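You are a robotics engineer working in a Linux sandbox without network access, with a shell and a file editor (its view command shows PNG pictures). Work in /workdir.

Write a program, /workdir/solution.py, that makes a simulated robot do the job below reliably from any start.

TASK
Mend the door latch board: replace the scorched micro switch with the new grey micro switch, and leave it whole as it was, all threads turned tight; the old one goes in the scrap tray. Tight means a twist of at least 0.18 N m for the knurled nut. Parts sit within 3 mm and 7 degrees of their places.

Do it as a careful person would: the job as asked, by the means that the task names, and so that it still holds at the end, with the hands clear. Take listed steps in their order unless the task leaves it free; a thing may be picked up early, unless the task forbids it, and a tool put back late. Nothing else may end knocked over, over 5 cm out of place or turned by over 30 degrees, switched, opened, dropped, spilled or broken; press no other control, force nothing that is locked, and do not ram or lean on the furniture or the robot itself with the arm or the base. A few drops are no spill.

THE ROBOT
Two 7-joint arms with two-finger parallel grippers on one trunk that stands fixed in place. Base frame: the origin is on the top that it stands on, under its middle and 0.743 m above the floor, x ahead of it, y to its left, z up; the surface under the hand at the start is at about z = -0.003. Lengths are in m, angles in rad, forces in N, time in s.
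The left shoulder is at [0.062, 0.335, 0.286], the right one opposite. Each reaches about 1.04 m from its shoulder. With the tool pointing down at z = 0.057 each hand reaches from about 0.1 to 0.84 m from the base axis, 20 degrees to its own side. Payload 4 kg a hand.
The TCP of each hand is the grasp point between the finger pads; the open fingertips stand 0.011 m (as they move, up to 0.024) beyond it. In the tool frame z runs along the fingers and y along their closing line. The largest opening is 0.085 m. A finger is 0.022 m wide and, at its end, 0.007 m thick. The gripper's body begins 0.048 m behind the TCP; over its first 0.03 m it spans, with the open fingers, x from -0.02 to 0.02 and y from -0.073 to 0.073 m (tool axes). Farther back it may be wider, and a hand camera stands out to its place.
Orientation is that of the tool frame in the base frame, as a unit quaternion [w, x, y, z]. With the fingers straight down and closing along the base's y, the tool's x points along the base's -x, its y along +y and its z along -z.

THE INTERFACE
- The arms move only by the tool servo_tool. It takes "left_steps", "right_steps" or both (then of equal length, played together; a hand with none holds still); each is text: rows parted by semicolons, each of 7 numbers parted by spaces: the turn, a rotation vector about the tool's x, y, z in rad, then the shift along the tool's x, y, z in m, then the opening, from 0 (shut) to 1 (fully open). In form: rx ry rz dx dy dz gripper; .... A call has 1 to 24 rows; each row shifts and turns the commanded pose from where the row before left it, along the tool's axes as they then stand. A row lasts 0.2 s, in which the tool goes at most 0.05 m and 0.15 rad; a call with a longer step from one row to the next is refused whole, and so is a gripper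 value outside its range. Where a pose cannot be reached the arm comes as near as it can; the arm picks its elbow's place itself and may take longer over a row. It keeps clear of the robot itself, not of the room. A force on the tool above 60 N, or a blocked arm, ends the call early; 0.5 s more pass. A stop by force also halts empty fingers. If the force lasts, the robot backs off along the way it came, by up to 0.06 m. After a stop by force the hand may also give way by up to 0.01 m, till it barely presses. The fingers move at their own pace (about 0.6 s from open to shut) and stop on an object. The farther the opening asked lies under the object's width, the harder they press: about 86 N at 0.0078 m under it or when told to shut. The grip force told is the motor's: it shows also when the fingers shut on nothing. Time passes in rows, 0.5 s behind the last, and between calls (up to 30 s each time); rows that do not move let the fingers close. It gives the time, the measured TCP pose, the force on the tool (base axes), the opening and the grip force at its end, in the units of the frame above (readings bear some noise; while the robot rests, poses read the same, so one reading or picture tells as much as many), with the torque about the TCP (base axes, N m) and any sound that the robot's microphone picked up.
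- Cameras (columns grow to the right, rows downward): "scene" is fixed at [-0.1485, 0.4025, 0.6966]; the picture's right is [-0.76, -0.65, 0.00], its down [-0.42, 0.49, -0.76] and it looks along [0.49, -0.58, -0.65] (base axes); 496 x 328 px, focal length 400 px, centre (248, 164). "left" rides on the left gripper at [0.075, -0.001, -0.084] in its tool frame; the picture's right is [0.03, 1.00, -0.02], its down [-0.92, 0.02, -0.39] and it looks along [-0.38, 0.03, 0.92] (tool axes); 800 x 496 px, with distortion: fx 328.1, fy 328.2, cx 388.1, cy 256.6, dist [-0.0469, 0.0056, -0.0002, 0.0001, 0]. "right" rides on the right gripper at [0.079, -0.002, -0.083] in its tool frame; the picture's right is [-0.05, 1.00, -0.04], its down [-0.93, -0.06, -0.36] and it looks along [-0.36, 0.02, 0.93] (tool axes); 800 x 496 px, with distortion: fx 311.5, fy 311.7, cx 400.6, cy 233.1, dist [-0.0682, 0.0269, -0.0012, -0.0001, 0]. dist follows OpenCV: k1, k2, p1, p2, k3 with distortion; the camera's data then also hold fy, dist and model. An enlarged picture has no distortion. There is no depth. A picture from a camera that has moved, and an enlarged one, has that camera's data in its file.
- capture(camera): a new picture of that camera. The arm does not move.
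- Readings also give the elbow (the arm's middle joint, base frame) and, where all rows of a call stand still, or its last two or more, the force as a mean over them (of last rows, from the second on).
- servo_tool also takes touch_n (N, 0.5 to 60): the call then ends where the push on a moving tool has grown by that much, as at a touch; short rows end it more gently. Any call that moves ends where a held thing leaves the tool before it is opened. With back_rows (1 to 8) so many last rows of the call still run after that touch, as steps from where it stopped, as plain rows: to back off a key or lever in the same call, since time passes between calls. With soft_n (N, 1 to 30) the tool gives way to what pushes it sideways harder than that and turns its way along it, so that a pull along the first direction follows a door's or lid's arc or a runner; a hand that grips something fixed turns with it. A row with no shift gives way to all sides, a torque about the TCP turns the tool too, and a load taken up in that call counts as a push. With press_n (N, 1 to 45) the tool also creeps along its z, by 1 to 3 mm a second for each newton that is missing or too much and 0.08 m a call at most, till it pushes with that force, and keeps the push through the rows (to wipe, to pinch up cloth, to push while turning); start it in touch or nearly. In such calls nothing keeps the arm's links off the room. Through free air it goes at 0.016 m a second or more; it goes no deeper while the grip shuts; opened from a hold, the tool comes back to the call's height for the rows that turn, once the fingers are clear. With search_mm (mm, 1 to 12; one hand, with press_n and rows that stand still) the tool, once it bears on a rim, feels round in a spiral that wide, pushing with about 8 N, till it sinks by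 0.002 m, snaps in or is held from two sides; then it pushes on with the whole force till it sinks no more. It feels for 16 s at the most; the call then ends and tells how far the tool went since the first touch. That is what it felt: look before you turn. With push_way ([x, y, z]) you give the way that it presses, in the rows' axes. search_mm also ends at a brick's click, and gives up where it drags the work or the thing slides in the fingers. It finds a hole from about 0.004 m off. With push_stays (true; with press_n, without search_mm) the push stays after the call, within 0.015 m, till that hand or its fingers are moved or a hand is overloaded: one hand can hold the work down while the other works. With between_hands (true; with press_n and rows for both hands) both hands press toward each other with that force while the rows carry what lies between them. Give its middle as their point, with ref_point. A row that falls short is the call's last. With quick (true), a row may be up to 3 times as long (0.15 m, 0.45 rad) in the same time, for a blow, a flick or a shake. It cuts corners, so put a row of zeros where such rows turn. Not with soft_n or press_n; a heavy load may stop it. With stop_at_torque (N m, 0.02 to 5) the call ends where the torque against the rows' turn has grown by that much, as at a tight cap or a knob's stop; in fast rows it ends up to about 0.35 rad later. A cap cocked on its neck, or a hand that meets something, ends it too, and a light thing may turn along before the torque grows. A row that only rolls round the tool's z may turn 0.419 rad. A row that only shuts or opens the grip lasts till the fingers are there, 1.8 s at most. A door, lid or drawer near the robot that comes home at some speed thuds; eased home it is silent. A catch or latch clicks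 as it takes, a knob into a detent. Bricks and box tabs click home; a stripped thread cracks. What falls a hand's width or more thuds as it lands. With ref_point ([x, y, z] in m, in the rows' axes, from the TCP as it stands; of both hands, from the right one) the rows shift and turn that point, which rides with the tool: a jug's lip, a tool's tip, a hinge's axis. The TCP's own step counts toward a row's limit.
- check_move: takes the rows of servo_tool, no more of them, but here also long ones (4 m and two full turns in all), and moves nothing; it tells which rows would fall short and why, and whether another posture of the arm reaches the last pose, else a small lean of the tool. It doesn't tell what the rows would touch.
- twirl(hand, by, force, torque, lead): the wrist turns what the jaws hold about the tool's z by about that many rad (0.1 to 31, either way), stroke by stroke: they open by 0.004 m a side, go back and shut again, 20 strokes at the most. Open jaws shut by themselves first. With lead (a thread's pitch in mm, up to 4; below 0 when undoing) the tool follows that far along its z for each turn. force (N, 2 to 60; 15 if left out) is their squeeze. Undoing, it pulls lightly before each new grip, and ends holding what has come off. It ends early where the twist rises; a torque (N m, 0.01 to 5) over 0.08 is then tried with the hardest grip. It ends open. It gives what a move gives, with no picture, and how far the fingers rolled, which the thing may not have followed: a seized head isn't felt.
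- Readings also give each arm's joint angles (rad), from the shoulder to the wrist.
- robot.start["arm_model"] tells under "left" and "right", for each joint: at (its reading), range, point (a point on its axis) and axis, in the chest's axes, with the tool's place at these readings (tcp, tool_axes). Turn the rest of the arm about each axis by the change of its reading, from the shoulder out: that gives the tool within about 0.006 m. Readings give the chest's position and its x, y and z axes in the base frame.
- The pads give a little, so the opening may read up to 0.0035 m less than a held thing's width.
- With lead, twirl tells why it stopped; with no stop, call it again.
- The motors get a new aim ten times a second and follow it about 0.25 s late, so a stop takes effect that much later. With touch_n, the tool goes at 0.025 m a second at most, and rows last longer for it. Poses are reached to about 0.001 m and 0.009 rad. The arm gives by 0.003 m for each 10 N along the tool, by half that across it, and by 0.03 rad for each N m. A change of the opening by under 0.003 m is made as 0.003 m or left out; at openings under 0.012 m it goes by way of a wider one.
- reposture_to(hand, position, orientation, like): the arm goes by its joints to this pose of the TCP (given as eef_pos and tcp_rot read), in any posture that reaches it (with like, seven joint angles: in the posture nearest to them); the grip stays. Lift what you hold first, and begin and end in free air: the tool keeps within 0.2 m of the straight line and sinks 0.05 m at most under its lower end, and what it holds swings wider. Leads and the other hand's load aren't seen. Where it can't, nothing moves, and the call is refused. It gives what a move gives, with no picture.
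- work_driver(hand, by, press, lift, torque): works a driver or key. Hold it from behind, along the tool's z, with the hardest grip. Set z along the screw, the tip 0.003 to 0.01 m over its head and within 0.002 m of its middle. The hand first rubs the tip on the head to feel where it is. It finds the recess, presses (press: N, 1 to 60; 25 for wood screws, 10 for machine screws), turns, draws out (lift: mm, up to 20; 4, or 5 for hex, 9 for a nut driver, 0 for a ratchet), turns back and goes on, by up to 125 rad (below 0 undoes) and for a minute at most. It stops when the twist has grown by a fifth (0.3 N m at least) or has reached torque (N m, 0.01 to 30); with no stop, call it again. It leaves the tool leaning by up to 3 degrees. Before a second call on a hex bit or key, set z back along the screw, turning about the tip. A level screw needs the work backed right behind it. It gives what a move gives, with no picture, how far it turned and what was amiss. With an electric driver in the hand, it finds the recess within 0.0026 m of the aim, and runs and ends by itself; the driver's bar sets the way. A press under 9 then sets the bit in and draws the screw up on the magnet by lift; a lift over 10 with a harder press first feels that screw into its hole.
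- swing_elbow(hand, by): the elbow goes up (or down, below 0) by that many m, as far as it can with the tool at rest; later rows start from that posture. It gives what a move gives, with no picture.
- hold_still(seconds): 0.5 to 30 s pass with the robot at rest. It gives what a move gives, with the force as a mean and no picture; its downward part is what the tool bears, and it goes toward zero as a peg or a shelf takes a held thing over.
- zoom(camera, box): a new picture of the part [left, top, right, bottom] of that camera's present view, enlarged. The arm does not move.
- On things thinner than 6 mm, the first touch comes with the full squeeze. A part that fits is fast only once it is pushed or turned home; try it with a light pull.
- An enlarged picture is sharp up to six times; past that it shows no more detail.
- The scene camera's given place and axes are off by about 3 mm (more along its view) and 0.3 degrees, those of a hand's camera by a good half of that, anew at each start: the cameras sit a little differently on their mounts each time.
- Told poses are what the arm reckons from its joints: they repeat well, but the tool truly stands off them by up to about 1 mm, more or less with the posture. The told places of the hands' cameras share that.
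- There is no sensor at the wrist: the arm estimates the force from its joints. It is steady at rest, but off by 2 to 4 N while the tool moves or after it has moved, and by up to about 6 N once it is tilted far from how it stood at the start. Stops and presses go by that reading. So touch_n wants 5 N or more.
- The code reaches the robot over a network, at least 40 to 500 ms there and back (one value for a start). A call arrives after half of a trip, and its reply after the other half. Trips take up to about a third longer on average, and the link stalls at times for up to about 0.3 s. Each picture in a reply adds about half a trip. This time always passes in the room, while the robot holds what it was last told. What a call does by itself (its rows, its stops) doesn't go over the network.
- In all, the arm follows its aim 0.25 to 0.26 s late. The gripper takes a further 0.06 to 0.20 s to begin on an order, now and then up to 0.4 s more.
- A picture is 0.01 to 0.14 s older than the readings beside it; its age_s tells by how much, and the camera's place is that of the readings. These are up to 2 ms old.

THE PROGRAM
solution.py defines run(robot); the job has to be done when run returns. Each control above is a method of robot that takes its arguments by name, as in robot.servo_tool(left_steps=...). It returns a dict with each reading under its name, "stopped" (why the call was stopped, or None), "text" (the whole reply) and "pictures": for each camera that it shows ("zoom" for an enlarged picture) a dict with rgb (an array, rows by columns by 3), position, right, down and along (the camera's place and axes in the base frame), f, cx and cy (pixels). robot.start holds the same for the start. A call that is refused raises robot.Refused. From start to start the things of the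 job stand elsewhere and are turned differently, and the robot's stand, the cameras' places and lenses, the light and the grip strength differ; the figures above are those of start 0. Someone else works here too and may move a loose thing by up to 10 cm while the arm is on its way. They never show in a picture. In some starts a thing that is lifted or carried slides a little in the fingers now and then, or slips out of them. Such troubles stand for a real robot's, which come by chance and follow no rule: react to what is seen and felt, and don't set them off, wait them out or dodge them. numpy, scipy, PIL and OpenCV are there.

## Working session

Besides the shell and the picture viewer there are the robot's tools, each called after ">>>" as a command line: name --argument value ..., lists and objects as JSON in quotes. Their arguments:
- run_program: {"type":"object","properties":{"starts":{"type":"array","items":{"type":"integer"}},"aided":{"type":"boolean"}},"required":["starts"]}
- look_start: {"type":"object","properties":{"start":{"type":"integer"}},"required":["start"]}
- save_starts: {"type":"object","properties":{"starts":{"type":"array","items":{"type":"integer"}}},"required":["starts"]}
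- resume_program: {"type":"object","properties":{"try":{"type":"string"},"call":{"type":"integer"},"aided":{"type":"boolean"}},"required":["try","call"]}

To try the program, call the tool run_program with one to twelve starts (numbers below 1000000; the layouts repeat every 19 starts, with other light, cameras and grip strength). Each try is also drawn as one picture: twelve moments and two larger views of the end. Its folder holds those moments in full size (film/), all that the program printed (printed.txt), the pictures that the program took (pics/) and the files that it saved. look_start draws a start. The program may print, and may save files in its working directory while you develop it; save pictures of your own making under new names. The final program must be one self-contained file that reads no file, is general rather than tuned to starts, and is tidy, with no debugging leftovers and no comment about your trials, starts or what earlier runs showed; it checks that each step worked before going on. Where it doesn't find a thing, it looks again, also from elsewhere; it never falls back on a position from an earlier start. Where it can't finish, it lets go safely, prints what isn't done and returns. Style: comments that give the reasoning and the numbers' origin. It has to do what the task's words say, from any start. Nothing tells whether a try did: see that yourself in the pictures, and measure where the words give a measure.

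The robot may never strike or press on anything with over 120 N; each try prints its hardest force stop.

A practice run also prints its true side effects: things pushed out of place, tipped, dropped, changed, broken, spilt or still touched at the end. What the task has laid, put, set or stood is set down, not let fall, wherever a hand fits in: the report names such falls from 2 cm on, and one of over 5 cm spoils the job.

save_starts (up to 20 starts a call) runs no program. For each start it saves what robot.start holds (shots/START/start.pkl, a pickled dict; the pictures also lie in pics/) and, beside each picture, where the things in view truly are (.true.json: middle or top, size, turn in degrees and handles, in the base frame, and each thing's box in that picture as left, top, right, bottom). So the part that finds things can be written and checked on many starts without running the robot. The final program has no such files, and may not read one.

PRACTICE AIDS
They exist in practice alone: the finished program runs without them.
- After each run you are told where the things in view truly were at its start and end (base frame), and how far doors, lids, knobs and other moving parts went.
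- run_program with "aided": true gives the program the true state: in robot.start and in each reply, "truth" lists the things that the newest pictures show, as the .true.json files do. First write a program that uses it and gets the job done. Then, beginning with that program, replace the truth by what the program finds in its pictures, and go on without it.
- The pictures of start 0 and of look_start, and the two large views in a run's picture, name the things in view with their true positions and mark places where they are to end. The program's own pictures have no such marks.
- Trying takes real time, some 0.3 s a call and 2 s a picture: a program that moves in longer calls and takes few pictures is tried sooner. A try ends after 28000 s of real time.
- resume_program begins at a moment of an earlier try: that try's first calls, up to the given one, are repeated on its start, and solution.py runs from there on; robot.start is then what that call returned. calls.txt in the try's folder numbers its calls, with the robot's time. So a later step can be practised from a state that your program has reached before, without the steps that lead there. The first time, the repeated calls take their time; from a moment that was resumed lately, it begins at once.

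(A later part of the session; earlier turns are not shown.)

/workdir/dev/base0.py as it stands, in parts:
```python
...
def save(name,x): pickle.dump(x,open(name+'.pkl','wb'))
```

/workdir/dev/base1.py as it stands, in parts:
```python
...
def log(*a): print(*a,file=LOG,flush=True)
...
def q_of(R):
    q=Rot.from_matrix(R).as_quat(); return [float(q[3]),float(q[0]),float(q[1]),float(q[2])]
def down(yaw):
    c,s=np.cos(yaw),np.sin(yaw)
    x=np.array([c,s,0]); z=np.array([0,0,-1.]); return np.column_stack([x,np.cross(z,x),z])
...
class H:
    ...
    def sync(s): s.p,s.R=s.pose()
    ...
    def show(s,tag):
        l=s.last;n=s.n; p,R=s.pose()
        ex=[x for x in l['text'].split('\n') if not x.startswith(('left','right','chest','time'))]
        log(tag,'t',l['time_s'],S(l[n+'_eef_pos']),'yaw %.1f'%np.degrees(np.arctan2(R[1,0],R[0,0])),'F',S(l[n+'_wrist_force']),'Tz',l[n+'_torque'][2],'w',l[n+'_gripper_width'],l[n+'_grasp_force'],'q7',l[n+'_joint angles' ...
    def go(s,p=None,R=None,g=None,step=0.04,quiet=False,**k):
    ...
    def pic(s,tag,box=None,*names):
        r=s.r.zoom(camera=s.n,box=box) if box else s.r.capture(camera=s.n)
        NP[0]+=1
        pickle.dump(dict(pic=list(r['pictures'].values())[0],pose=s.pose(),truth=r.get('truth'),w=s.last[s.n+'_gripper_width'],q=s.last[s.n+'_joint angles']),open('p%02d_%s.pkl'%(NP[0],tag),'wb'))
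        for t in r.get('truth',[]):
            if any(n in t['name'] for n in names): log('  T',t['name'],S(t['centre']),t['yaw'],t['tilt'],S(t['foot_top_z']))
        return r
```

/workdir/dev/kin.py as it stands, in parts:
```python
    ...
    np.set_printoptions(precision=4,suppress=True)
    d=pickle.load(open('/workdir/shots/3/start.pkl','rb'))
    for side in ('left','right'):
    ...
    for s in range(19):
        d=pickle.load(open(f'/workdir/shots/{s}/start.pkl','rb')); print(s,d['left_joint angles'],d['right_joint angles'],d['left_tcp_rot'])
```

```bash
cd /workdir; d=$(ls -d runs/* | tail -1); cut -c1-220 $d/log.txt | grep -v '^go .*0.09\] t\|^stroke[1245]'
```

```text
go [0.265,-0.167,0.26] t 1.8 [0.2651,-0.1672,0.26] yaw -179.9 F [1.3,-2.2,0.8] Tz -0.15 w 0.0852 0.0 q7 1.965 
go [0.256,-0.082,0.0585] t 6.0 [0.2559,-0.0819,0.0591] yaw -158.4 F [1.4,0.3,3.8] Tz -0.02 w 0.0356 0.3 q7 1.705 
stroke0 t 11.3 [0.2558,-0.0825,0.06] yaw 70.6 F [-0.8,-3.4,2.2] Tz -0.12 w 0.0252 58.7 q7 -1.449 
stroke3 t 40.4 [0.2552,-0.085,0.0614] yaw 78.0 F [-7.2,-5.6,1.4] Tz -0.16 w 0.0252 59.2 q7 -1.613 ['stops so far: 1, the hardest at 62 N']
  T knurled nut [0.256,-0.082,0.035] 111.0 0 [0.027,0.044]
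  T knurled nut [0.274,-0.253,0.034] 12.0 0 [0.026,0.043]
stroke6 t 70.1 [0.2548,-0.0854,0.0629] yaw 77.9 F [-4.5,-6.2,-0.6] Tz -0.12 w 0.0248 59.0 q7 -1.726 ['stops so far: 1, the hardest at 62 N']
stroke7 t 79.9 [0.2549,-0.0855,0.0637] yaw 77.8 F [-6.6,-6.4,0.6] Tz -0.16 w 0.026 58.6 q7 -1.703 ['stops so far: 1, the hardest at 62 N']
  pull t 81.3 [0.2548,-0.0855,0.0637] yaw 77.8 F [-5.3,-8.4,-4.2] Tz -0.15 w 0.026 58.3 q7 -1.705 ['stops so far: 1, the hardest at 62 N']
  T knurled nut [0.256,-0.082,0.037] -53.0 0 [0.029,0.046]
  T knurled nut [0.274,-0.253,0.034] 12.0 0 [0.026,0.043]
stroke8 t 92.6 [0.255,-0.0854,0.0632] yaw 78.1 F [-6.3,-8.4,0.6] Tz -0.07 w 0.0256 58.7 q7 -1.721 ['stops so far: 1, the hardest at 62 N']
  pull t 93.9 [0.255,-0.0854,0.0632] yaw 78.1 F [-5.8,-9.5,-5.2] Tz -0.07 w 0.0256 59.0 q7 -1.723 ['stops so far: 1, the hardest at 62 N']
stroke9 t 105.1 [0.2549,-0.0852,0.0644] yaw 77.7 F [-5.6,-7.2,0.6] Tz -0.15 w 0.0252 58.7 q7 -1.606 ['stops so far: 1, the hardest at 62 N']
  pull t 106.5 [0.2549,-0.0852,0.0644] yaw 77.8 F [-6.5,-7.9,-3.5] Tz -0.15 w 0.0248 58.3 q7 -1.607 ['stops so far: 1, the hardest at 62 N']
  pull t 118.9 [0.2553,-0.0843,0.0672] yaw 78.3 F [-5.5,-4.6,-2.9] Tz -0.08 w 0.026 58.8 q7 -1.723 ['stops so far: 1, the hardest at 62 N']
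  pull t 130.9 [0.2567,-0.0804,0.0676] yaw 78.4 F [-5.5,2.6,-3.3] Tz -0.14 w 0.0256 58.9 q7 -1.649 ['stops so far: 1, the hardest at 62 N']
  pull t 143.6 [0.2585,-0.0805,0.0684] yaw 78.0 F [1.0,-1.3,-0.9] Tz -0.16 w 0.0 43.0 q7 -1.656 ['stops so far: 1, the hardest at 62 N']
go [0.2589,-0.0806,0.0982] t 145.8 [0.2576,-0.081,0.0992] yaw 78.0 F [0.6,-0.2,-0.2] Tz -0.16 w 0.0 42.8 q7 -1.702 ['stops so far: 1, the hardest at 62 N']
go [0.2587,-0.0806,0.0982] t 151.0 [0.2581,-0.0806,0.0994] yaw -83.7 F [0.5,-1.4,1.0] Tz -0.12 w 0.0 42.7 q7 0.637 ['stops so far: 1, the hardest at 62 N']
  T knurled nut [0.274,0.017,0.005] 26.0 90 [-0.012,0.021]
  T knurled nut [0.274,-0.253,0.034] 12.0 0 [0.026,0.043]
go [0.19,-0.03,0.017] t 158.3 [0.1903,-0.0303,0.0177] yaw -83.5 F [0.9,-0.9,1.9] Tz 0.0 w 0.0 42.6 q7 0.649 ['stops so far: 1, the hardest at 62 N']
grip 0.45 t 160.1 [0.1904,-0.0303,0.0178] yaw -84.0 F [0.8,-1.0,1.5] Tz 0.01 w 0.038 0.1 q7 0.656 ['stops so far: 1, the hardest at 62 N']
go [0.274,-0.253,0.0605] t 166.8 [0.2744,-0.2532,0.06] yaw -158.1 F [1.5,-0.4,0.1] Tz 0.02 w 0.0348 0.0 q7 1.573 ['stops so far: 1, the hardest at 62 N']
stroke0 t 172.2 [0.2744,-0.2526,0.0616] yaw 71.2 F [-1.1,-2.0,1.5] Tz -0.02 w 0.0256 58.9 q7 -1.948 ['stops so far: 1, the hardest at 62 N']
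stroke3 t 202.2 [0.2742,-0.253,0.0625] yaw 71.3 F [0.2,-1.5,1.1] Tz -0.16 w 0.0252 59.0 q7 -1.997 ['stops so far: 1, the hardest at 62 N']
  T knurled nut [0.274,0.017,0.005] 26.0 90 [-0.012,0.021]
  T knurled nut [0.274,-0.253,0.036] -149.0 0 [0.028,0.045]
stroke6 t 232.8 [0.2742,-0.2527,0.0642] yaw 71.0 F [-0.1,0.5,1.2] Tz -0.09 w 0.0248 58.5 q7 -1.988 ['stops so far: 1, the hardest at 62 N']
stroke7 t 242.3 [0.2743,-0.2526,0.0649] yaw 70.9 F [0.8,0.5,0.7] Tz -0.08 w 0.026 58.4 q7 -1.946 ['stops so far: 1, the hardest at 62 N']
  pull t 243.8 [0.2743,-0.2526,0.0649] yaw 71.0 F [1.2,-2.0,-6.0] Tz -0.08 w 0.026 58.8 q7 -1.948 ['stops so far: 1, the hardest at 62 N']
  T knurled nut [0.274,0.017,0.005] 26.0 90 [-0.012,0.021]
  T knurled nut [0.274,-0.253,0.038] 46.0 0 [0.03,0.047]
stroke8 t 255.5 [0.2744,-0.2533,0.0654] yaw 70.9 F [1.5,-2.3,0.7] Tz -0.16 w 0.026 58.3 q7 -1.969 ['stops so far: 1, the hardest at 62 N']
  pull t 256.9 [0.2743,-0.2531,0.0678] yaw 70.9 F [1.2,-1.5,0.9] Tz -0.15 w 0.026 58.8 q7 -1.97 ['stops so far: 1, the hardest at 62 N']
go [0.274,-0.253,0.098] t 259.1 [0.2743,-0.2529,0.0985] yaw 70.9 F [-0.5,-1.8,0.9] Tz -0.08 w 0.026 59.0 q7 -1.991 ['stops so far: 1, the hardest at 62 N']
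go [0.274,-0.253,0.098] t 264.1 [0.2749,-0.2527,0.0982] yaw -83.7 F [0.4,-0.9,-0.1] Tz 0.04 w 0.026 58.8 q7 0.456 ['stops so far: 1, the hardest at 62 N']
  T knurled nut [0.274,0.017,0.005] 26.0 90 [-0.012,0.021]
  T knurled nut [0.275,-0.253,0.071] 121.0 1 [0.063,0.08]
go [0.19,-0.09,0.017] t 271.8 [0.1895,-0.0906,0.0271] yaw -83.5 F [0.9,-0.8,0.7] Tz -0.08 w 0.026 59.0 q7 0.569 ['stops so far: 1, the hardest at 62 N', "stopped in row 19 (left hand): the force on the tool changed by as
grip 0.45 t 273.4 [0.1895,-0.0906,0.0271] yaw -83.5 F [0.9,-0.9,0.0] Tz -0.09 w 0.0384 0.0 q7 0.569 ['stops so far: 1, the hardest at 62 N']
go [0.256,-0.082,0.06] t 276.4 [0.2564,-0.081,0.0603] yaw -84.1 F [0.9,-2.1,1.4] Tz -0.18 w 0.0848 0.1 q7 0.691 ['stops so far: 1, the hardest at 62 N']
go [0.256,-0.082,0.06] t 280.5 [0.256,-0.0822,0.0601] yaw 5.7 F [-0.3,-1.1,1.0] Tz -0.15 w 0.0848 0.0 q7 -0.56 ['stops so far: 1, the hardest at 62 N']
go [0.274,-0.253,0.06] t 284.6 [0.274,-0.2521,0.06] yaw -84.2 F [0.8,-2.1,0.8] Tz -0.1 w 0.0848 0.0 q7 0.49 ['stops so far: 1, the hardest at 62 N']
go [0.274,-0.253,0.06] t 288.8 [0.2731,-0.2522,0.0604] yaw 6.1 F [-0.2,-1.7,0.2] Tz -0.13 w 0.0848 0.1 q7 -0.909 ['stops so far: 1, the hardest at 62 N']
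go [0.265,-0.167,0.08] t 292.9 [0.2647,-0.1668,0.0806] yaw -84.0 F [0.3,-1.0,-0.4] Tz -0.05 w 0.0252 0.1 q7 0.562 ['stops so far: 1, the hardest at 62 N']
go [0.265,-0.167,0.051] t 295.1 [0.265,-0.1666,0.0511] yaw -83.9 F [2.1,-1.9,0.5] Tz -0.04 w 0.0252 0.1 q7 0.585 ['stops so far: 1, the hardest at 62 N']
grip 0.00 t 296.9 [0.2652,-0.1667,0.0514] yaw -83.9 F [2.2,-2.0,0.7] Tz -0.03 w 0.0084 59.2 q7 0.585 ['stops so far: 1, the hardest at 62 N']
go [0.265,-0.167,0.086] t 300.3 [0.2652,-0.1666,0.0865] yaw -83.9 F [0.5,-1.8,0.3] Tz -0.11 w 0.0084 59.1 q7 0.562 ['stops so far: 1, the hardest at 62 N']
  T keeper bar [0.265,-0.168,0.063] -84.0 0 [0.054,0.071]
go [0.39,-0.167,0.02] t 307.7 [0.3901,-0.1678,0.024] yaw -83.9 F [0.2,-1.1,1.9] Tz 0.02 w 0.0084 58.5 q7 0.731 ['stops so far: 1, the hardest at 62 N', "stopped in row 18 (left hand): the force on the tool changed by as 
grip 0.40 t 309.4 [0.3901,-0.1678,0.0239] yaw -83.9 F [-0.1,-0.1,0.4] Tz -0.02 w 0.034 0.1 q7 0.731 ['stops so far: 1, the hardest at 62 N']
  T keeper bar [0.39,-0.169,0.0] -84.0 0 [-0.008,0.009]
go [0.26,-0.169,0.06] t 333.2 [0.2604,-0.1684,0.0598] yaw -174.2 F [-0.2,-2.7,1.0] Tz -0.08 w 0.0336 0.0 q7 1.85 ['stops so far: 1, the hardest at 62 N']
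go [0.26,-0.169,0.036] t 335.9 [0.2603,-0.1683,0.036] yaw -173.9 F [0.4,-1.1,0.4] Tz -0.15 w 0.0336 0.0 q7 1.843 ['stops so far: 1, the hardest at 62 N']
grip 0.00 t 337.5 [0.2602,-0.1682,0.0359] yaw -173.9 F [0.3,-1.2,0.5] Tz -0.15 w 0.0168 58.8 q7 1.843 ['stops so far: 1, the hardest at 62 N']
go [0.26,-0.169,0.066] t 340.6 [0.26,-0.1685,0.0655] yaw -174.0 F [-1.1,-1.0,-0.4] Tz -0.07 w 0.0168 58.4 q7 1.838 ['stops so far: 1, the hardest at 62 N']
  T scorched micro switch [0.26,-0.17,0.044] -174.0 0 [0.038,0.049]
go [0.292,0.098,0.015] t 349.9 [0.2916,0.099,0.0232] yaw -174.0 F [0.4,-2.3,1.7] Tz -0.09 w 0.0168 58.8 q7 2.208 ['stops so far: 1, the hardest at 62 N', "stopped in row 19 (left hand): the force on the tool changed by a
grip 0.40 t 351.7 [0.2917,0.0988,0.0231] yaw -174.0 F [0.5,-2.4,1.2] Tz -0.09 w 0.034 0.0 q7 2.208 ['stops so far: 1, the hardest at 62 N']
go [0.263,-0.169,0.05] t 357.2 [0.2637,-0.169,0.0512] yaw -174.0 F [-1.8,-1.4,0.3] Tz -0.12 w 0.0852 0.2 q7 1.833 ['stops so far: 1, the hardest at 62 N']
go [0.263,-0.169,0.05] t 361.3 [0.2635,-0.1688,0.0509] yaw -83.8 F [1.5,-0.1,1.3] Tz -0.17 w 0.0852 0.1 q7 0.583 ['stops so far: 1, the hardest at 62 N']
go [0.263,-0.169,0.05] t 365.5 [0.2625,-0.1692,0.0504] yaw 6.0 F [0.1,-1.1,-0.2] Tz -0.14 w 0.0852 0.0 q7 -0.735 ['stops so far: 1, the hardest at 62 N']
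```

```bash
cd /workdir; d=runs/008_start3; grep '^stroke[12] ' $d/log.txt | head -2 | cut -c1-500; grep -m1 'changed by' $d/log.txt | cut -c150-600; sed -n 3,10p $d/calls.txt; ls $d/*.pkl | xargs -n1 basename | tr '\n' ' '; cat > dev/pm.py <<'E'
import sys,pickle,numpy as np,os
from PIL import Image, ImageDraw
cols=int(sys.argv[1]); w=int(sys.argv[2]); fs=sys.argv[3:]
ims=[]
for f in fs:
    if f.endswith('.pkl'):
        d=pickle.load(open(f,'rb')); im=Image.fromarray(d['pic']['rgb'])
    else: im=Image.open(f).convert('RGB')
    im=im.resize((w,int(im.height*w/im.width)),Image.LANCZOS); ImageDraw.Draw(im).text((3,3),f.replace('runs/','').replace('/pics',''),fill=(255,255,0)); ims.append(im)
h=max(i.height for i in ims); rows=-(-len(ims)//cols)
M=Image.new('RGB',(cols*w,rows*h))
for k,im in enumerate(ims): M.paste(im,((k%cols)*w,(k//cols)*h))
M.save('/workdir/dev/m.png')
E
python3 dev/pm.py 3 520 $d/p*stud.pkl $d/p*pins.pkl $d/p*_old*.pkl $d/p*_bar*.pkl $d/p06*.pkl
```

```text
stroke1 t 20.4 [0.2549,-0.0847,0.0601] yaw 78.1 F [-6.7,-5.3,0.7] Tz -0.04 w 0.0252 58.6 q7 -1.613 ['stops so far: 1, the hardest at 62 N']
stroke2 t 30.6 [0.2551,-0.0853,0.0608] yaw 78.0 F [-6.8,-5.7,0.6] Tz -0.15 w 0.026 59.1 q7 -1.703 ['stops so far: 1, the hardest at 62 N']
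N', "stopped in row 19 (left hand): the force on the tool changed by as much as was asked; the commanded pose now lies on the row's line, as far along as the tool got"]
3 6.0 s servo_tool
4 11.3 s servo_tool
5 15.8 s servo_tool
6 20.4 s servo_tool
7 25.9 s servo_tool
8 30.6 s servo_tool
9 35.7 s servo_tool
10 40.4 s servo_tool
p01_nut.pkl p02_nut.pkl p03_nutup.pkl p04_nut.pkl p05_nut.pkl p06_nutup.pkl p07_stud.pkl p08_stud.pkl p09_stud.pkl p10_stud.pkl p11_bar.pkl p12_barpark.pkl p13_open.pkl p14_open.pkl p15_open.pkl p16_old.pkl p17_oldup.pkl p18_pins.pkl p19_pins.pkl p20_pins.pkl 
```

View /workdir/dev/m.png

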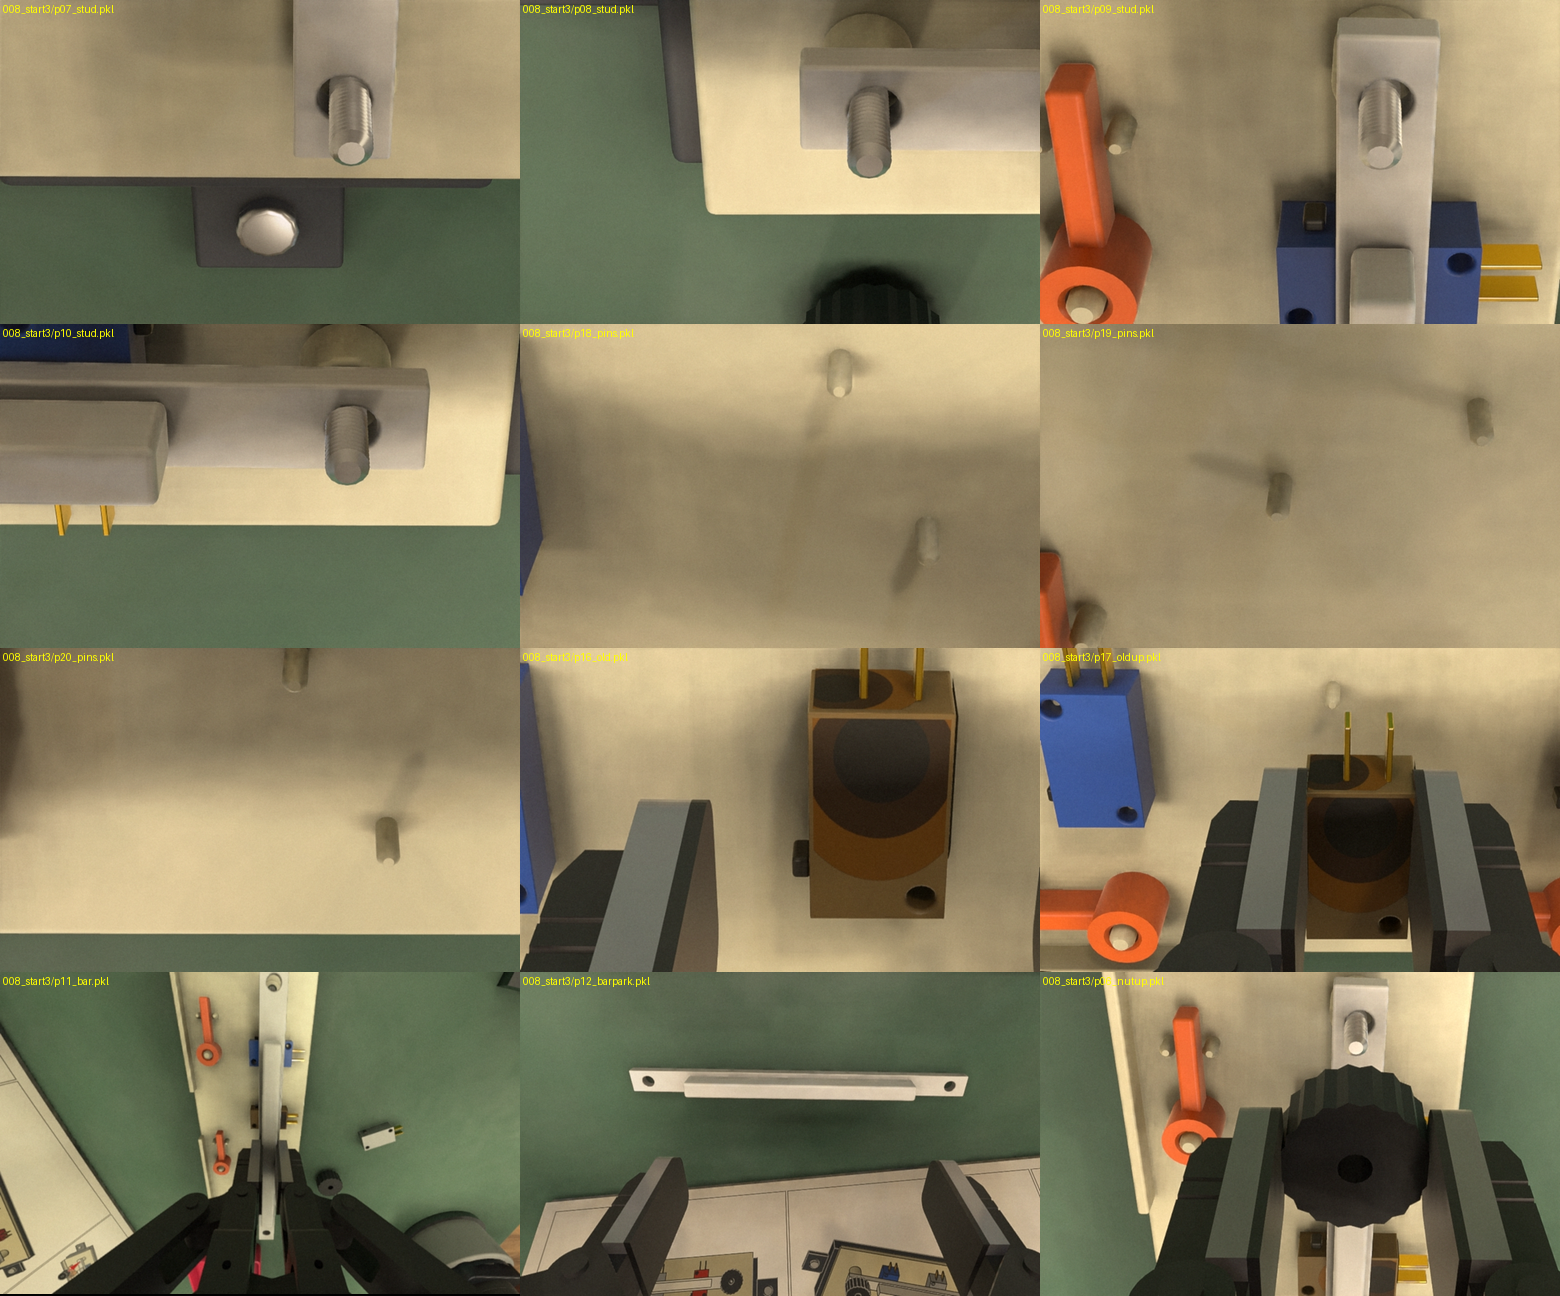

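```bash
cd /workdir
cat dev/base1.py > solution.py; cat >> solution.py <<'E'
def run(robot):
    L=H(robot,'left'); Rr=H(robot,'right')
    for h in (L,Rr):
        h.go([*h.p[:2],0.38],quiet=True)
    r=robot.zoom(camera='scene',box=[124,82,372,246]); pickle.dump(dict(pic=r['pictures']['zoom'],truth=r['truth']),open('scenezoom.pkl','wb'))
    pickle.dump(robot.start,open('start.pkl','wb'))
    Rr.go([0.36,-0.28,0.38]); Rr.pic('surveyR')
    Rr.pic('fingR',[205,255,595,480])
    a=2.0
    R=Rot.from_rotvec([0,a,0]).as_matrix()@np.diag([-1,-1,1.])
    p=np.array([0.06,-0.3287,0.2857])+0.4208*np.array([np.sin(-0.1),0,np.cos(-0.1)])+0.3144*np.array([np.sin(.8),0,np.cos(.8)])+0.3095*R[:,2]
    Rr.go([0.36,-0.30,0.5])
    try:
        Rr.last=robot.reposture_to(hand='right',position=p.tolist(),orientation=q_of(R),like=[0,-0.1,0,0.9,0,1.2,0]); Rr.sync(); Rr.show('park'); log(Rr.last['right_joint angles'])
    except robot.Refused as e: log('refused',e)
    h=L
    for x,y,a in ((0.36,0.2,180),(0.3,-0.1,-100),(0.45,-0.12,-20),(0.55,0.1,-30)):
        h.go([x,y,0.38],down(np.radians(a))); h.pic('surveyL'); log(h.last['left_joint angles'])
        if a==-100:
            h.pic('fingL',[190,270,590,496])
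            h.pic('fingL1',[160,315,294,440]);h.pic('fingL2',[470,315,604,440])
E
```

```text
(no output)
```

>>> run_program --starts '[4,5,6,7,8,15]' --aided true

```text
start 4: the program ran to its end; ended at 29 s after 19 calls; force stops 0; side effects: none; picture: runs/009_start4/film.png
truly, at the start (base frame, m): cam lever middle [0.405, -0.034, 0.013], turned 175.0 degrees; cam lever middle [0.313, -0.026, 0.013], turned 175.0 degrees; red micro switch middle [0.42, 0.009, 0.012], turned 85.0 degrees; grey micro switch middle [0.214, 0.072, -0.003], turned -83.0 degrees; blue micro switch middle [0.327, 0.017, 0.012], turned 85.0 degrees; keeper bar middle [0.374, 0.008, 0.025], turned 175.0 degrees; knurled nut middle [0.454, 0.002, 0.03], turned 175.0 degrees; knurled nut middle [0.294, 0.015, 0.03], turned 175.0 degrees; scorched micro switch middle [0.374, 0.013, 0.012], turned 85.0 degrees; latch scrap top [0.665, -0.075, -0.005], turned -179.0 degrees; latch leaflet middle [0.318, -0.18, 0.128], turned 175.0 degrees; scrap tray middle [0.665, -0.075, 0.005], turned -179.0 degrees
truly, at the end (base frame, m): cam lever middle [0.405, -0.034, 0.013], turned 175.0 degrees; cam lever middle [0.313, -0.026, 0.013], turned 175.0 degrees; red micro switch middle [0.42, 0.009, 0.012], turned 85.0 degrees; grey micro switch middle [0.214, 0.072, -0.003], turned -83.0 degrees; blue micro switch middle [0.327, 0.017, 0.012], turned 85.0 degrees; keeper bar middle [0.374, 0.008, 0.025], turned 175.0 degrees; knurled nut middle [0.454, 0.002, 0.03], turned 175.0 degrees; knurled nut middle [0.294, 0.015, 0.03], turned 175.0 degrees; scorched micro switch middle [0.374, 0.013, 0.012], turned 85.0 degrees; latch scrap top [0.665, -0.075, -0.005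], turned -179.0 degrees; scrap tray middle [0.665, -0.075, 0.005], turned -179.0 degrees

start 5: the program ran to its end; ended at 28 s after 19 calls; force stops 0; side effects: none; picture: runs/009_start5/film.png
truly, at the start (base frame, m): cam lever middle [0.203, -0.163, 0.023], turned -91.0 degrees; cam lever middle [0.201, -0.265, 0.023], turned -91.0 degrees; red micro switch middle [0.155, -0.149, 0.022], turned 179.0 degrees; grey micro switch middle [0.199, -0.387, 0.005], turned -170.0 degrees; blue micro switch middle [0.153, -0.253, 0.022], turned 179.0 degrees; keeper bar middle [0.159, -0.2, 0.036], turned -91.0 degrees; knurled nut middle [0.161, -0.111, 0.043], turned 132.0 degrees; knurled nut middle [0.157, -0.288, 0.042], turned -91.0 degrees; scorched micro switch middle [0.154, -0.201, 0.022], turned 179.0 degrees; latch scrap top [0.24, 0.075, 0.003], turned -85.0 degrees; latte mug middle [0.52, -0.603, 0.067], turned -168.0 degrees; latch leaflet middle [0.481, -0.226, 0.13], turned -96.0 degrees; scrap tray middle [0.24, 0.075, 0.012], turned -85.0 degrees; switch carton middle [0.54, 0.266, 0.036], turned -43.0 degrees
truly, at the end (base frame, m): cam lever middle [0.203, -0.163, 0.023], turned -91.0 degrees; cam lever middle [0.201, -0.265, 0.023], turned -91.0 degrees; red micro switch middle [0.155, -0.149, 0.022], turned 179.0 degrees; grey micro switch middle [0.199, -0.387, 0.005], turned -170.0 degrees; blue micro switch middle [0.153, -0.253, 0.022], turned 179.0 degrees; keeper bar middle [0.159, -0.2, 0.036], turned -91.0 degrees; knurled nut middle [0.161, -0.111, 0.043], turned 132.0 degrees; knurled nut middle [0.157, -0.288, 0.042], turned -91.0 degrees; scorched micro switch middle [0.154, -0.201, 0.022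], turned 179.0 degrees; latch scrap top [0.24, 0.075, 0.003], turned -85.0 degrees; switch carton middle [0.54, 0.266, 0.036], turned -43.0 degrees

start 6: the program ran to its end; ended at 25 s after 19 calls; force stops 0; side effects: none; picture: runs/009_start6/film.png
truly, at the start (base frame, m): cam lever middle [0.223, -0.101, 0.018], turned -94.0 degrees; cam lever middle [0.217, -0.188, 0.018], turned -94.0 degrees; red micro switch middle [0.183, -0.086, 0.017], turned 176.0 degrees; grey micro switch middle [-0.016, -0.291, 0.002], turned 75.0 degrees; blue micro switch middle [0.176, -0.175, 0.017], turned 176.0 degrees; keeper bar middle [0.183, -0.13, 0.029], turned -94.0 degrees; knurled nut middle [0.189, -0.054, 0.034], turned -94.0 degrees; knurled nut middle [0.178, -0.206, 0.034], turned -94.0 degrees; scorched micro switch middle [0.179, -0.131, 0.017], turned 176.0 degrees; latch scrap top [0.274, 0.142, 0.001], turned -107.0 degrees; latch leaflet middle [0.498, -0.139, 0.135], turned -88.0 degrees; switch carton middle [0.571, 0.307, 0.032], turned -27.0 degrees; scrap tray middle [0.274, 0.142, 0.01], turned -107.0 degrees
truly, at the end (base frame, m): cam lever middle [0.223, -0.101, 0.018], turned -94.0 degrees; cam lever middle [0.217, -0.188, 0.018], turned -94.0 degrees; red micro switch middle [0.183, -0.086, 0.017], turned 176.0 degrees; grey micro switch middle [-0.016, -0.291, 0.002], turned 75.0 degrees; blue micro switch middle [0.176, -0.175, 0.017], turned 176.0 degrees; keeper bar middle [0.183, -0.13, 0.029], turned -94.0 degrees; knurled nut middle [0.189, -0.054, 0.034], turned -94.0 degrees; knurled nut middle [0.178, -0.206, 0.034], turned -94.0 degrees; scorched micro switch middle [0.179, -0.131, 0.017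], turned 176.0 degrees; latch scrap top [0.274, 0.142, 0.001], turned -107.0 degrees; latch leaflet middle [0.498, -0.139, 0.135], turned -88.0 degrees; switch carton middle [0.571, 0.307, 0.032], turned -27.0 degrees

start 7: the program ran to its end; ended at 28 s after 19 calls; force stops 0; side effects: none; picture: runs/009_start7/film.png
truly, at the start (base frame, m): cam lever middle [0.293, -0.122, 0.02], turned -48.0 degrees; cam lever middle [0.358, -0.194, 0.02], turned -48.0 degrees; red micro switch middle [0.25, -0.144, 0.019], turned -138.0 degrees; grey micro switch middle [0.45, -0.176, 0.003], turned 52.0 degrees; blue micro switch middle [0.317, -0.217, 0.019], turned -138.0 degrees; keeper bar middle [0.286, -0.176, 0.033], turned -48.0 degrees; knurled nut middle [0.229, -0.114, 0.038], turned -48.0 degrees; knurled nut middle [0.344, -0.239, 0.038], turned -48.0 degrees; scorched micro switch middle [0.284, -0.18, 0.019], turned -138.0 degrees; latch leaflet middle [0.55, -0.091, 0.127], turned -46.0 degrees; scrap tray middle [0.155, 0.075, 0.011], turned -35.0 degrees
truly, at the end (base frame, m): cam lever middle [0.293, -0.122, 0.02], turned -48.0 degrees; cam lever middle [0.358, -0.194, 0.02], turned -48.0 degrees; red micro switch middle [0.25, -0.144, 0.019], turned -138.0 degrees; grey micro switch middle [0.45, -0.176, 0.003], turned 52.0 degrees; blue micro switch middle [0.317, -0.217, 0.019], turned -138.0 degrees; keeper bar middle [0.286, -0.176, 0.033], turned -48.0 degrees; knurled nut middle [0.229, -0.114, 0.038], turned -48.0 degrees; knurled nut middle [0.344, -0.239, 0.038], turned -48.0 degrees; scorched micro switch middle [0.284, -0.18, 0.019], turned -138.0 degrees; latch leaflet middle [0.55, -0.091, 0.127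], turned -46.0 degrees

start 8: the program ran to its end; ended at 25 s after 19 calls; force stops 0; side effects: none; picture: runs/009_start8/film.png
truly, at the start (base frame, m): cam lever middle [0.569, -0.042, 0.015], turned 177.0 degrees; cam lever middle [0.468, -0.036, 0.015], turned 177.0 degrees; red micro switch middle [0.585, 0.006, 0.014], turned 87.0 degrees; grey micro switch middle [0.292, 0.112, -0.003], turned -104.0 degrees; blue micro switch middle [0.482, 0.011, 0.014], turned 87.0 degrees; keeper bar middle [0.534, 0.003, 0.028], turned 177.0 degrees; knurled nut middle [0.623, -0.001, 0.034], turned 177.0 degrees; knurled nut middle [0.446, 0.008, 0.034], turned 46.0 degrees; scorched micro switch middle [0.534, 0.008, 0.014], turned 87.0 degrees; latch scrap top [0.777, -0.071, -0.005], turned -177.0 degrees; latch leaflet middle [0.434, -0.268, 0.125], turned -170.0 degrees
truly, at the end (base frame, m): cam lever middle [0.569, -0.042, 0.015], turned 177.0 degrees; cam lever middle [0.468, -0.036, 0.015], turned 177.0 degrees; red micro switch middle [0.585, 0.006, 0.014], turned 87.0 degrees; grey micro switch middle [0.292, 0.112, -0.003], turned -104.0 degrees; blue micro switch middle [0.482, 0.011, 0.014], turned 87.0 degrees; keeper bar middle [0.534, 0.003, 0.028], turned 177.0 degrees; knurled nut middle [0.623, -0.001, 0.034], turned 177.0 degrees; knurled nut middle [0.446, 0.008, 0.034], turned 46.0 degrees; scorched micro switch middle [0.534, 0.008, 0.014], turned 87.0 degrees; latch scrap top [0.777, -0.071, -0.005], turned -177.0 degrees

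start 15: the program ran to its end; ended at 28 s after 19 calls; force stops 0; side effects: none; picture: runs/009_start15/film.png
truly, at the start (base frame, m): cam lever middle [0.298, -0.113, 0.011], turned -50.0 degrees; cam lever middle [0.355, -0.18, 0.011], turned -50.0 degrees; red micro switch middle [0.259, -0.132, 0.011], turned -140.0 degrees; grey micro switch middle [0.395, -0.276, -0.004], turned -170.0 degrees; blue micro switch middle [0.317, -0.2, 0.011], turned -140.0 degrees; keeper bar middle [0.29, -0.162, 0.023], turned -50.0 degrees; knurled nut middle [0.241, -0.104, 0.028], turned -50.0 degrees; knurled nut middle [0.34, -0.22, 0.028], turned 33.0 degrees; scorched micro switch middle [0.288, -0.166, 0.011], turned -140.0 degrees; latch scrap top [0.173, 0.075, -0.005], turned -46.0 degrees; cleaner bottle middle [0.294, -0.474, 0.117], turned -175.0 degrees; latch leaflet middle [0.534, -0.093, 0.129], turned -32.0 degrees; pepper mill middle [0.414, 0.298, 0.081], turned 16.0 degrees
truly, at the end (base frame, m): cam lever middle [0.298, -0.113, 0.011], turned -50.0 degrees; cam lever middle [0.355, -0.18, 0.011], turned -50.0 degrees; red micro switch middle [0.259, -0.132, 0.011], turned -140.0 degrees; grey micro switch middle [0.395, -0.276, -0.004], turned -170.0 degrees; blue micro switch middle [0.317, -0.2, 0.011], turned -140.0 degrees; keeper bar middle [0.29, -0.162, 0.023], turned -50.0 degrees; knurled nut middle [0.241, -0.104, 0.028], turned -50.0 degrees; knurled nut middle [0.34, -0.22, 0.028], turned 33.0 degrees; scorched micro switch middle [0.288, -0.166, 0.011], turned -140.0 degrees; latch scrap top [0.173, 0.075, -0.005], turned -46.0 degrees; latch leaflet middle [0.534, -0.093, 0.129], turned -32.0 degrees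; pepper mill middle [0.414, 0.298, 0.081], turned 16.0 degrees
```

```bash
cd /workdir; ls runs; cat runs/*_start5/log.txt | cut -c1-200; grep -h 'refus\|SHORT' runs/0{09,1?}*/log.txt; python3 dev/pm.py 5 320 runs/0{09,1?}*/p*survey*.pkl
```

```text
003_start0
004_start3
005_start3
006_start3
007_start3
008_start3
009_start15
009_start4
009_start5
009_start6
009_start7
009_start8
go [0.36,-0.28,0.38] t 6.7 [0.3603,-0.2789,0.3801] yaw -179.9 F [-0.8,-0.8,1.3] Tz 0.02 w 0.0852 0.1 q7 -2.567 
go [0.36,-0.3,0.5] t 8.3 [0.3597,-0.3003,0.5001] yaw 180.0 F [-1.1,0.7,-2.1] Tz -0.04 w 0.0852 0.0 q7 -2.634 
park t 16.6 [0.5247,-0.329,0.7946] yaw -0.4 F [0.5,-2.4,-0.5] Tz 0.42 w 0.0852 0.0 q7 -0.002 
[0.01, -0.101, 0.01, 0.901, 0.0, 1.201, -0.002]
go [0.36,0.2,0.38] t 19.1 [0.3601,0.1992,0.3799] yaw 179.9 F [-0.5,-0.3,-0.9] Tz 0.16 w 0.0852 0.0 q7 2.737 
[0.412, 0.031, 0.005, 1.593, 0.0, 1.517, 2.737]
go [0.3,-0.1,0.38] t 22.6 [0.3006,-0.0994,0.3805] yaw -99.8 F [0.4,-0.2,-0.1] Tz 0.08 w 0.0852 0.1 q7 0.773 
[1.215, 0.442, 0.281, 1.065, -0.119, 1.653, 0.773]
go [0.45,-0.12,0.38] t 26.2 [0.4497,-0.1201,0.3807] yaw -19.9 F [-0.3,1.7,1.0] Tz 0.05 w 0.0852 0.1 q7 -0.394 
[0.965, 0.808, 0.527, 0.421, -0.405, 1.96, -0.394]
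go [0.55,0.1,0.38] t 28.2 [0.5497,0.1001,0.3809] yaw -29.8 F [0.2,0.9,-0.9] Tz 0.07 w 0.0852 0.0 q7 0.258 
[0.661, 0.6, 0.541, 0.838, -0.305, 1.765, 0.258]grep: runs/01?*/log.txt: No such file or directory
Traceback (most recent call last):
  File "/workdir/dev/pm.py", line 7, in <module>
    d=pickle.load(open(f,'rb')); im=Image.fromarray(d['pic']['rgb'])
                  ~~~~^^^^^^^^
FileNotFoundError: [Errno 2] No such file or directory: 'runs/01?*/p*survey*.pkl'
```

View /workdir/dev/m.png

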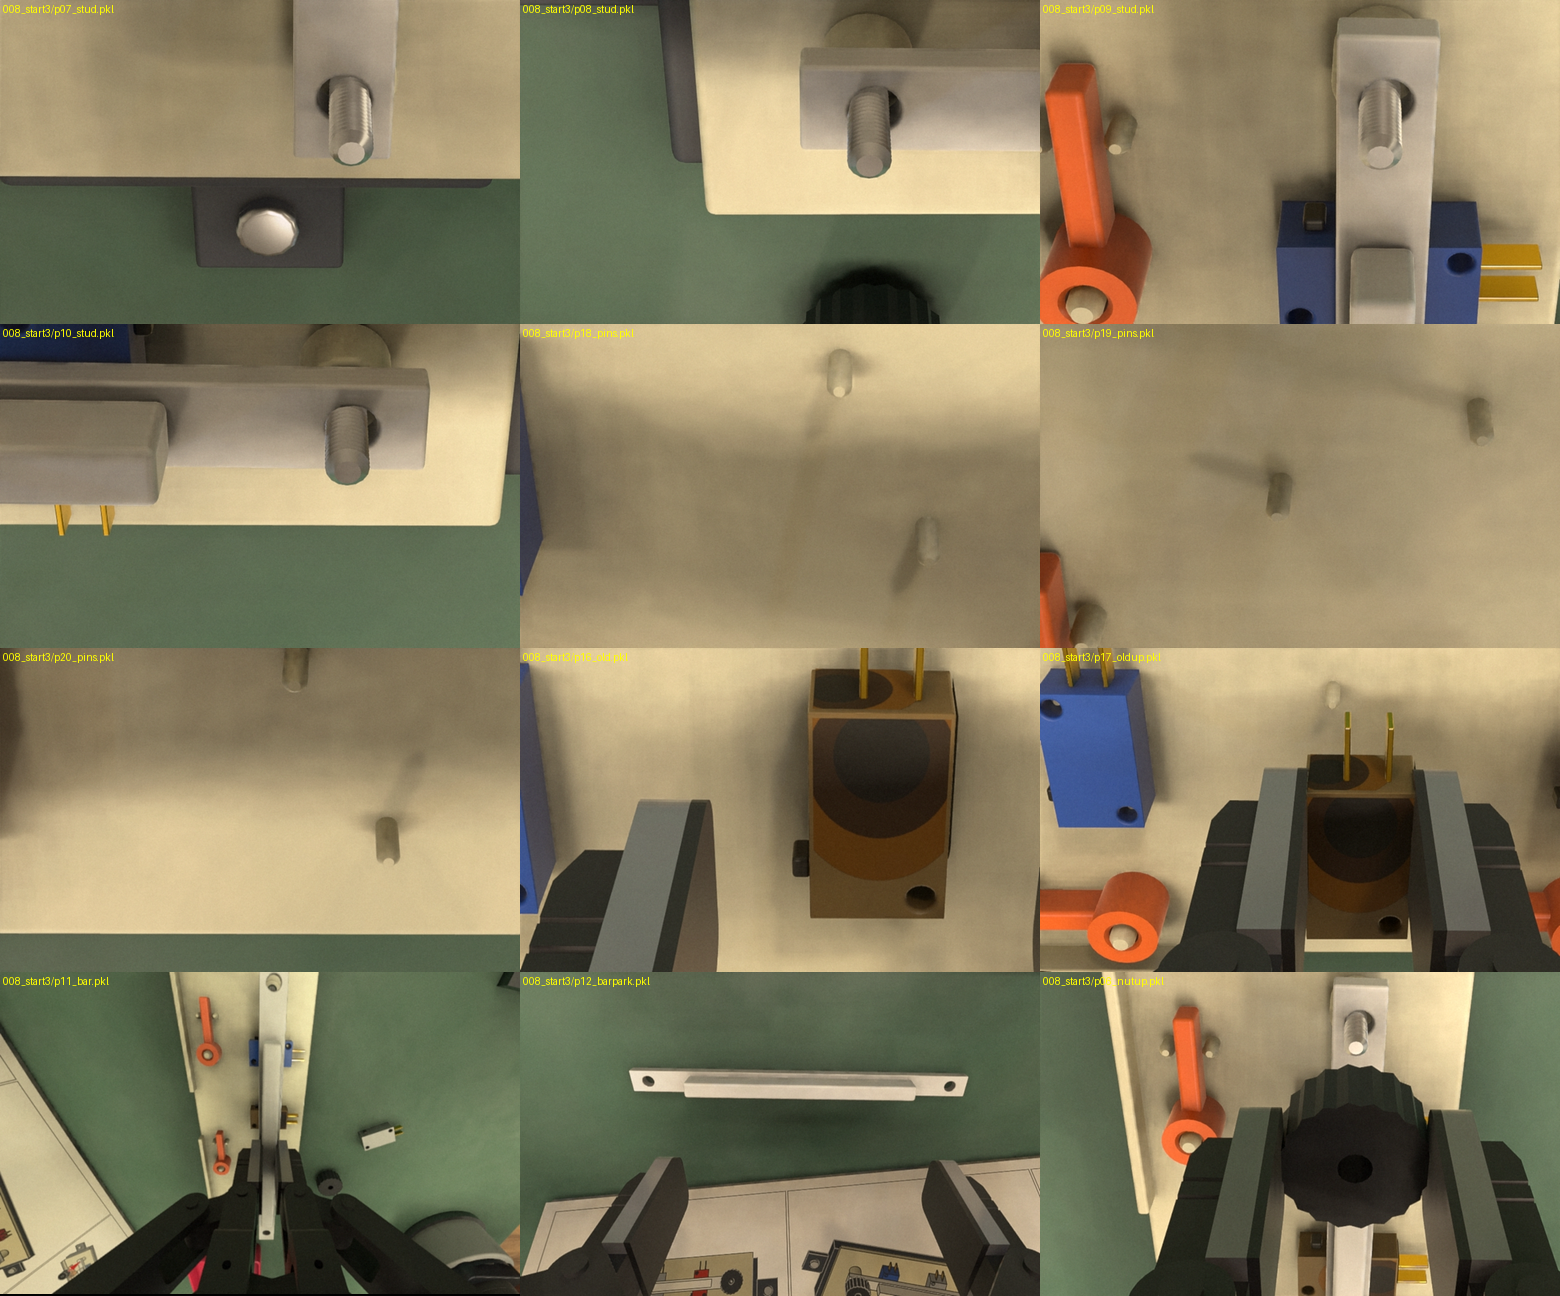

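```bash
cd /workdir; python3 dev/pm.py 5 320 runs/009*/p*survey*.pkl; cp dev/m.png dev/m1.png; python3 dev/pm.py 2 700 runs/009_start{4,7}/p*fingL[12].pkl
```

```text
(no output)
```

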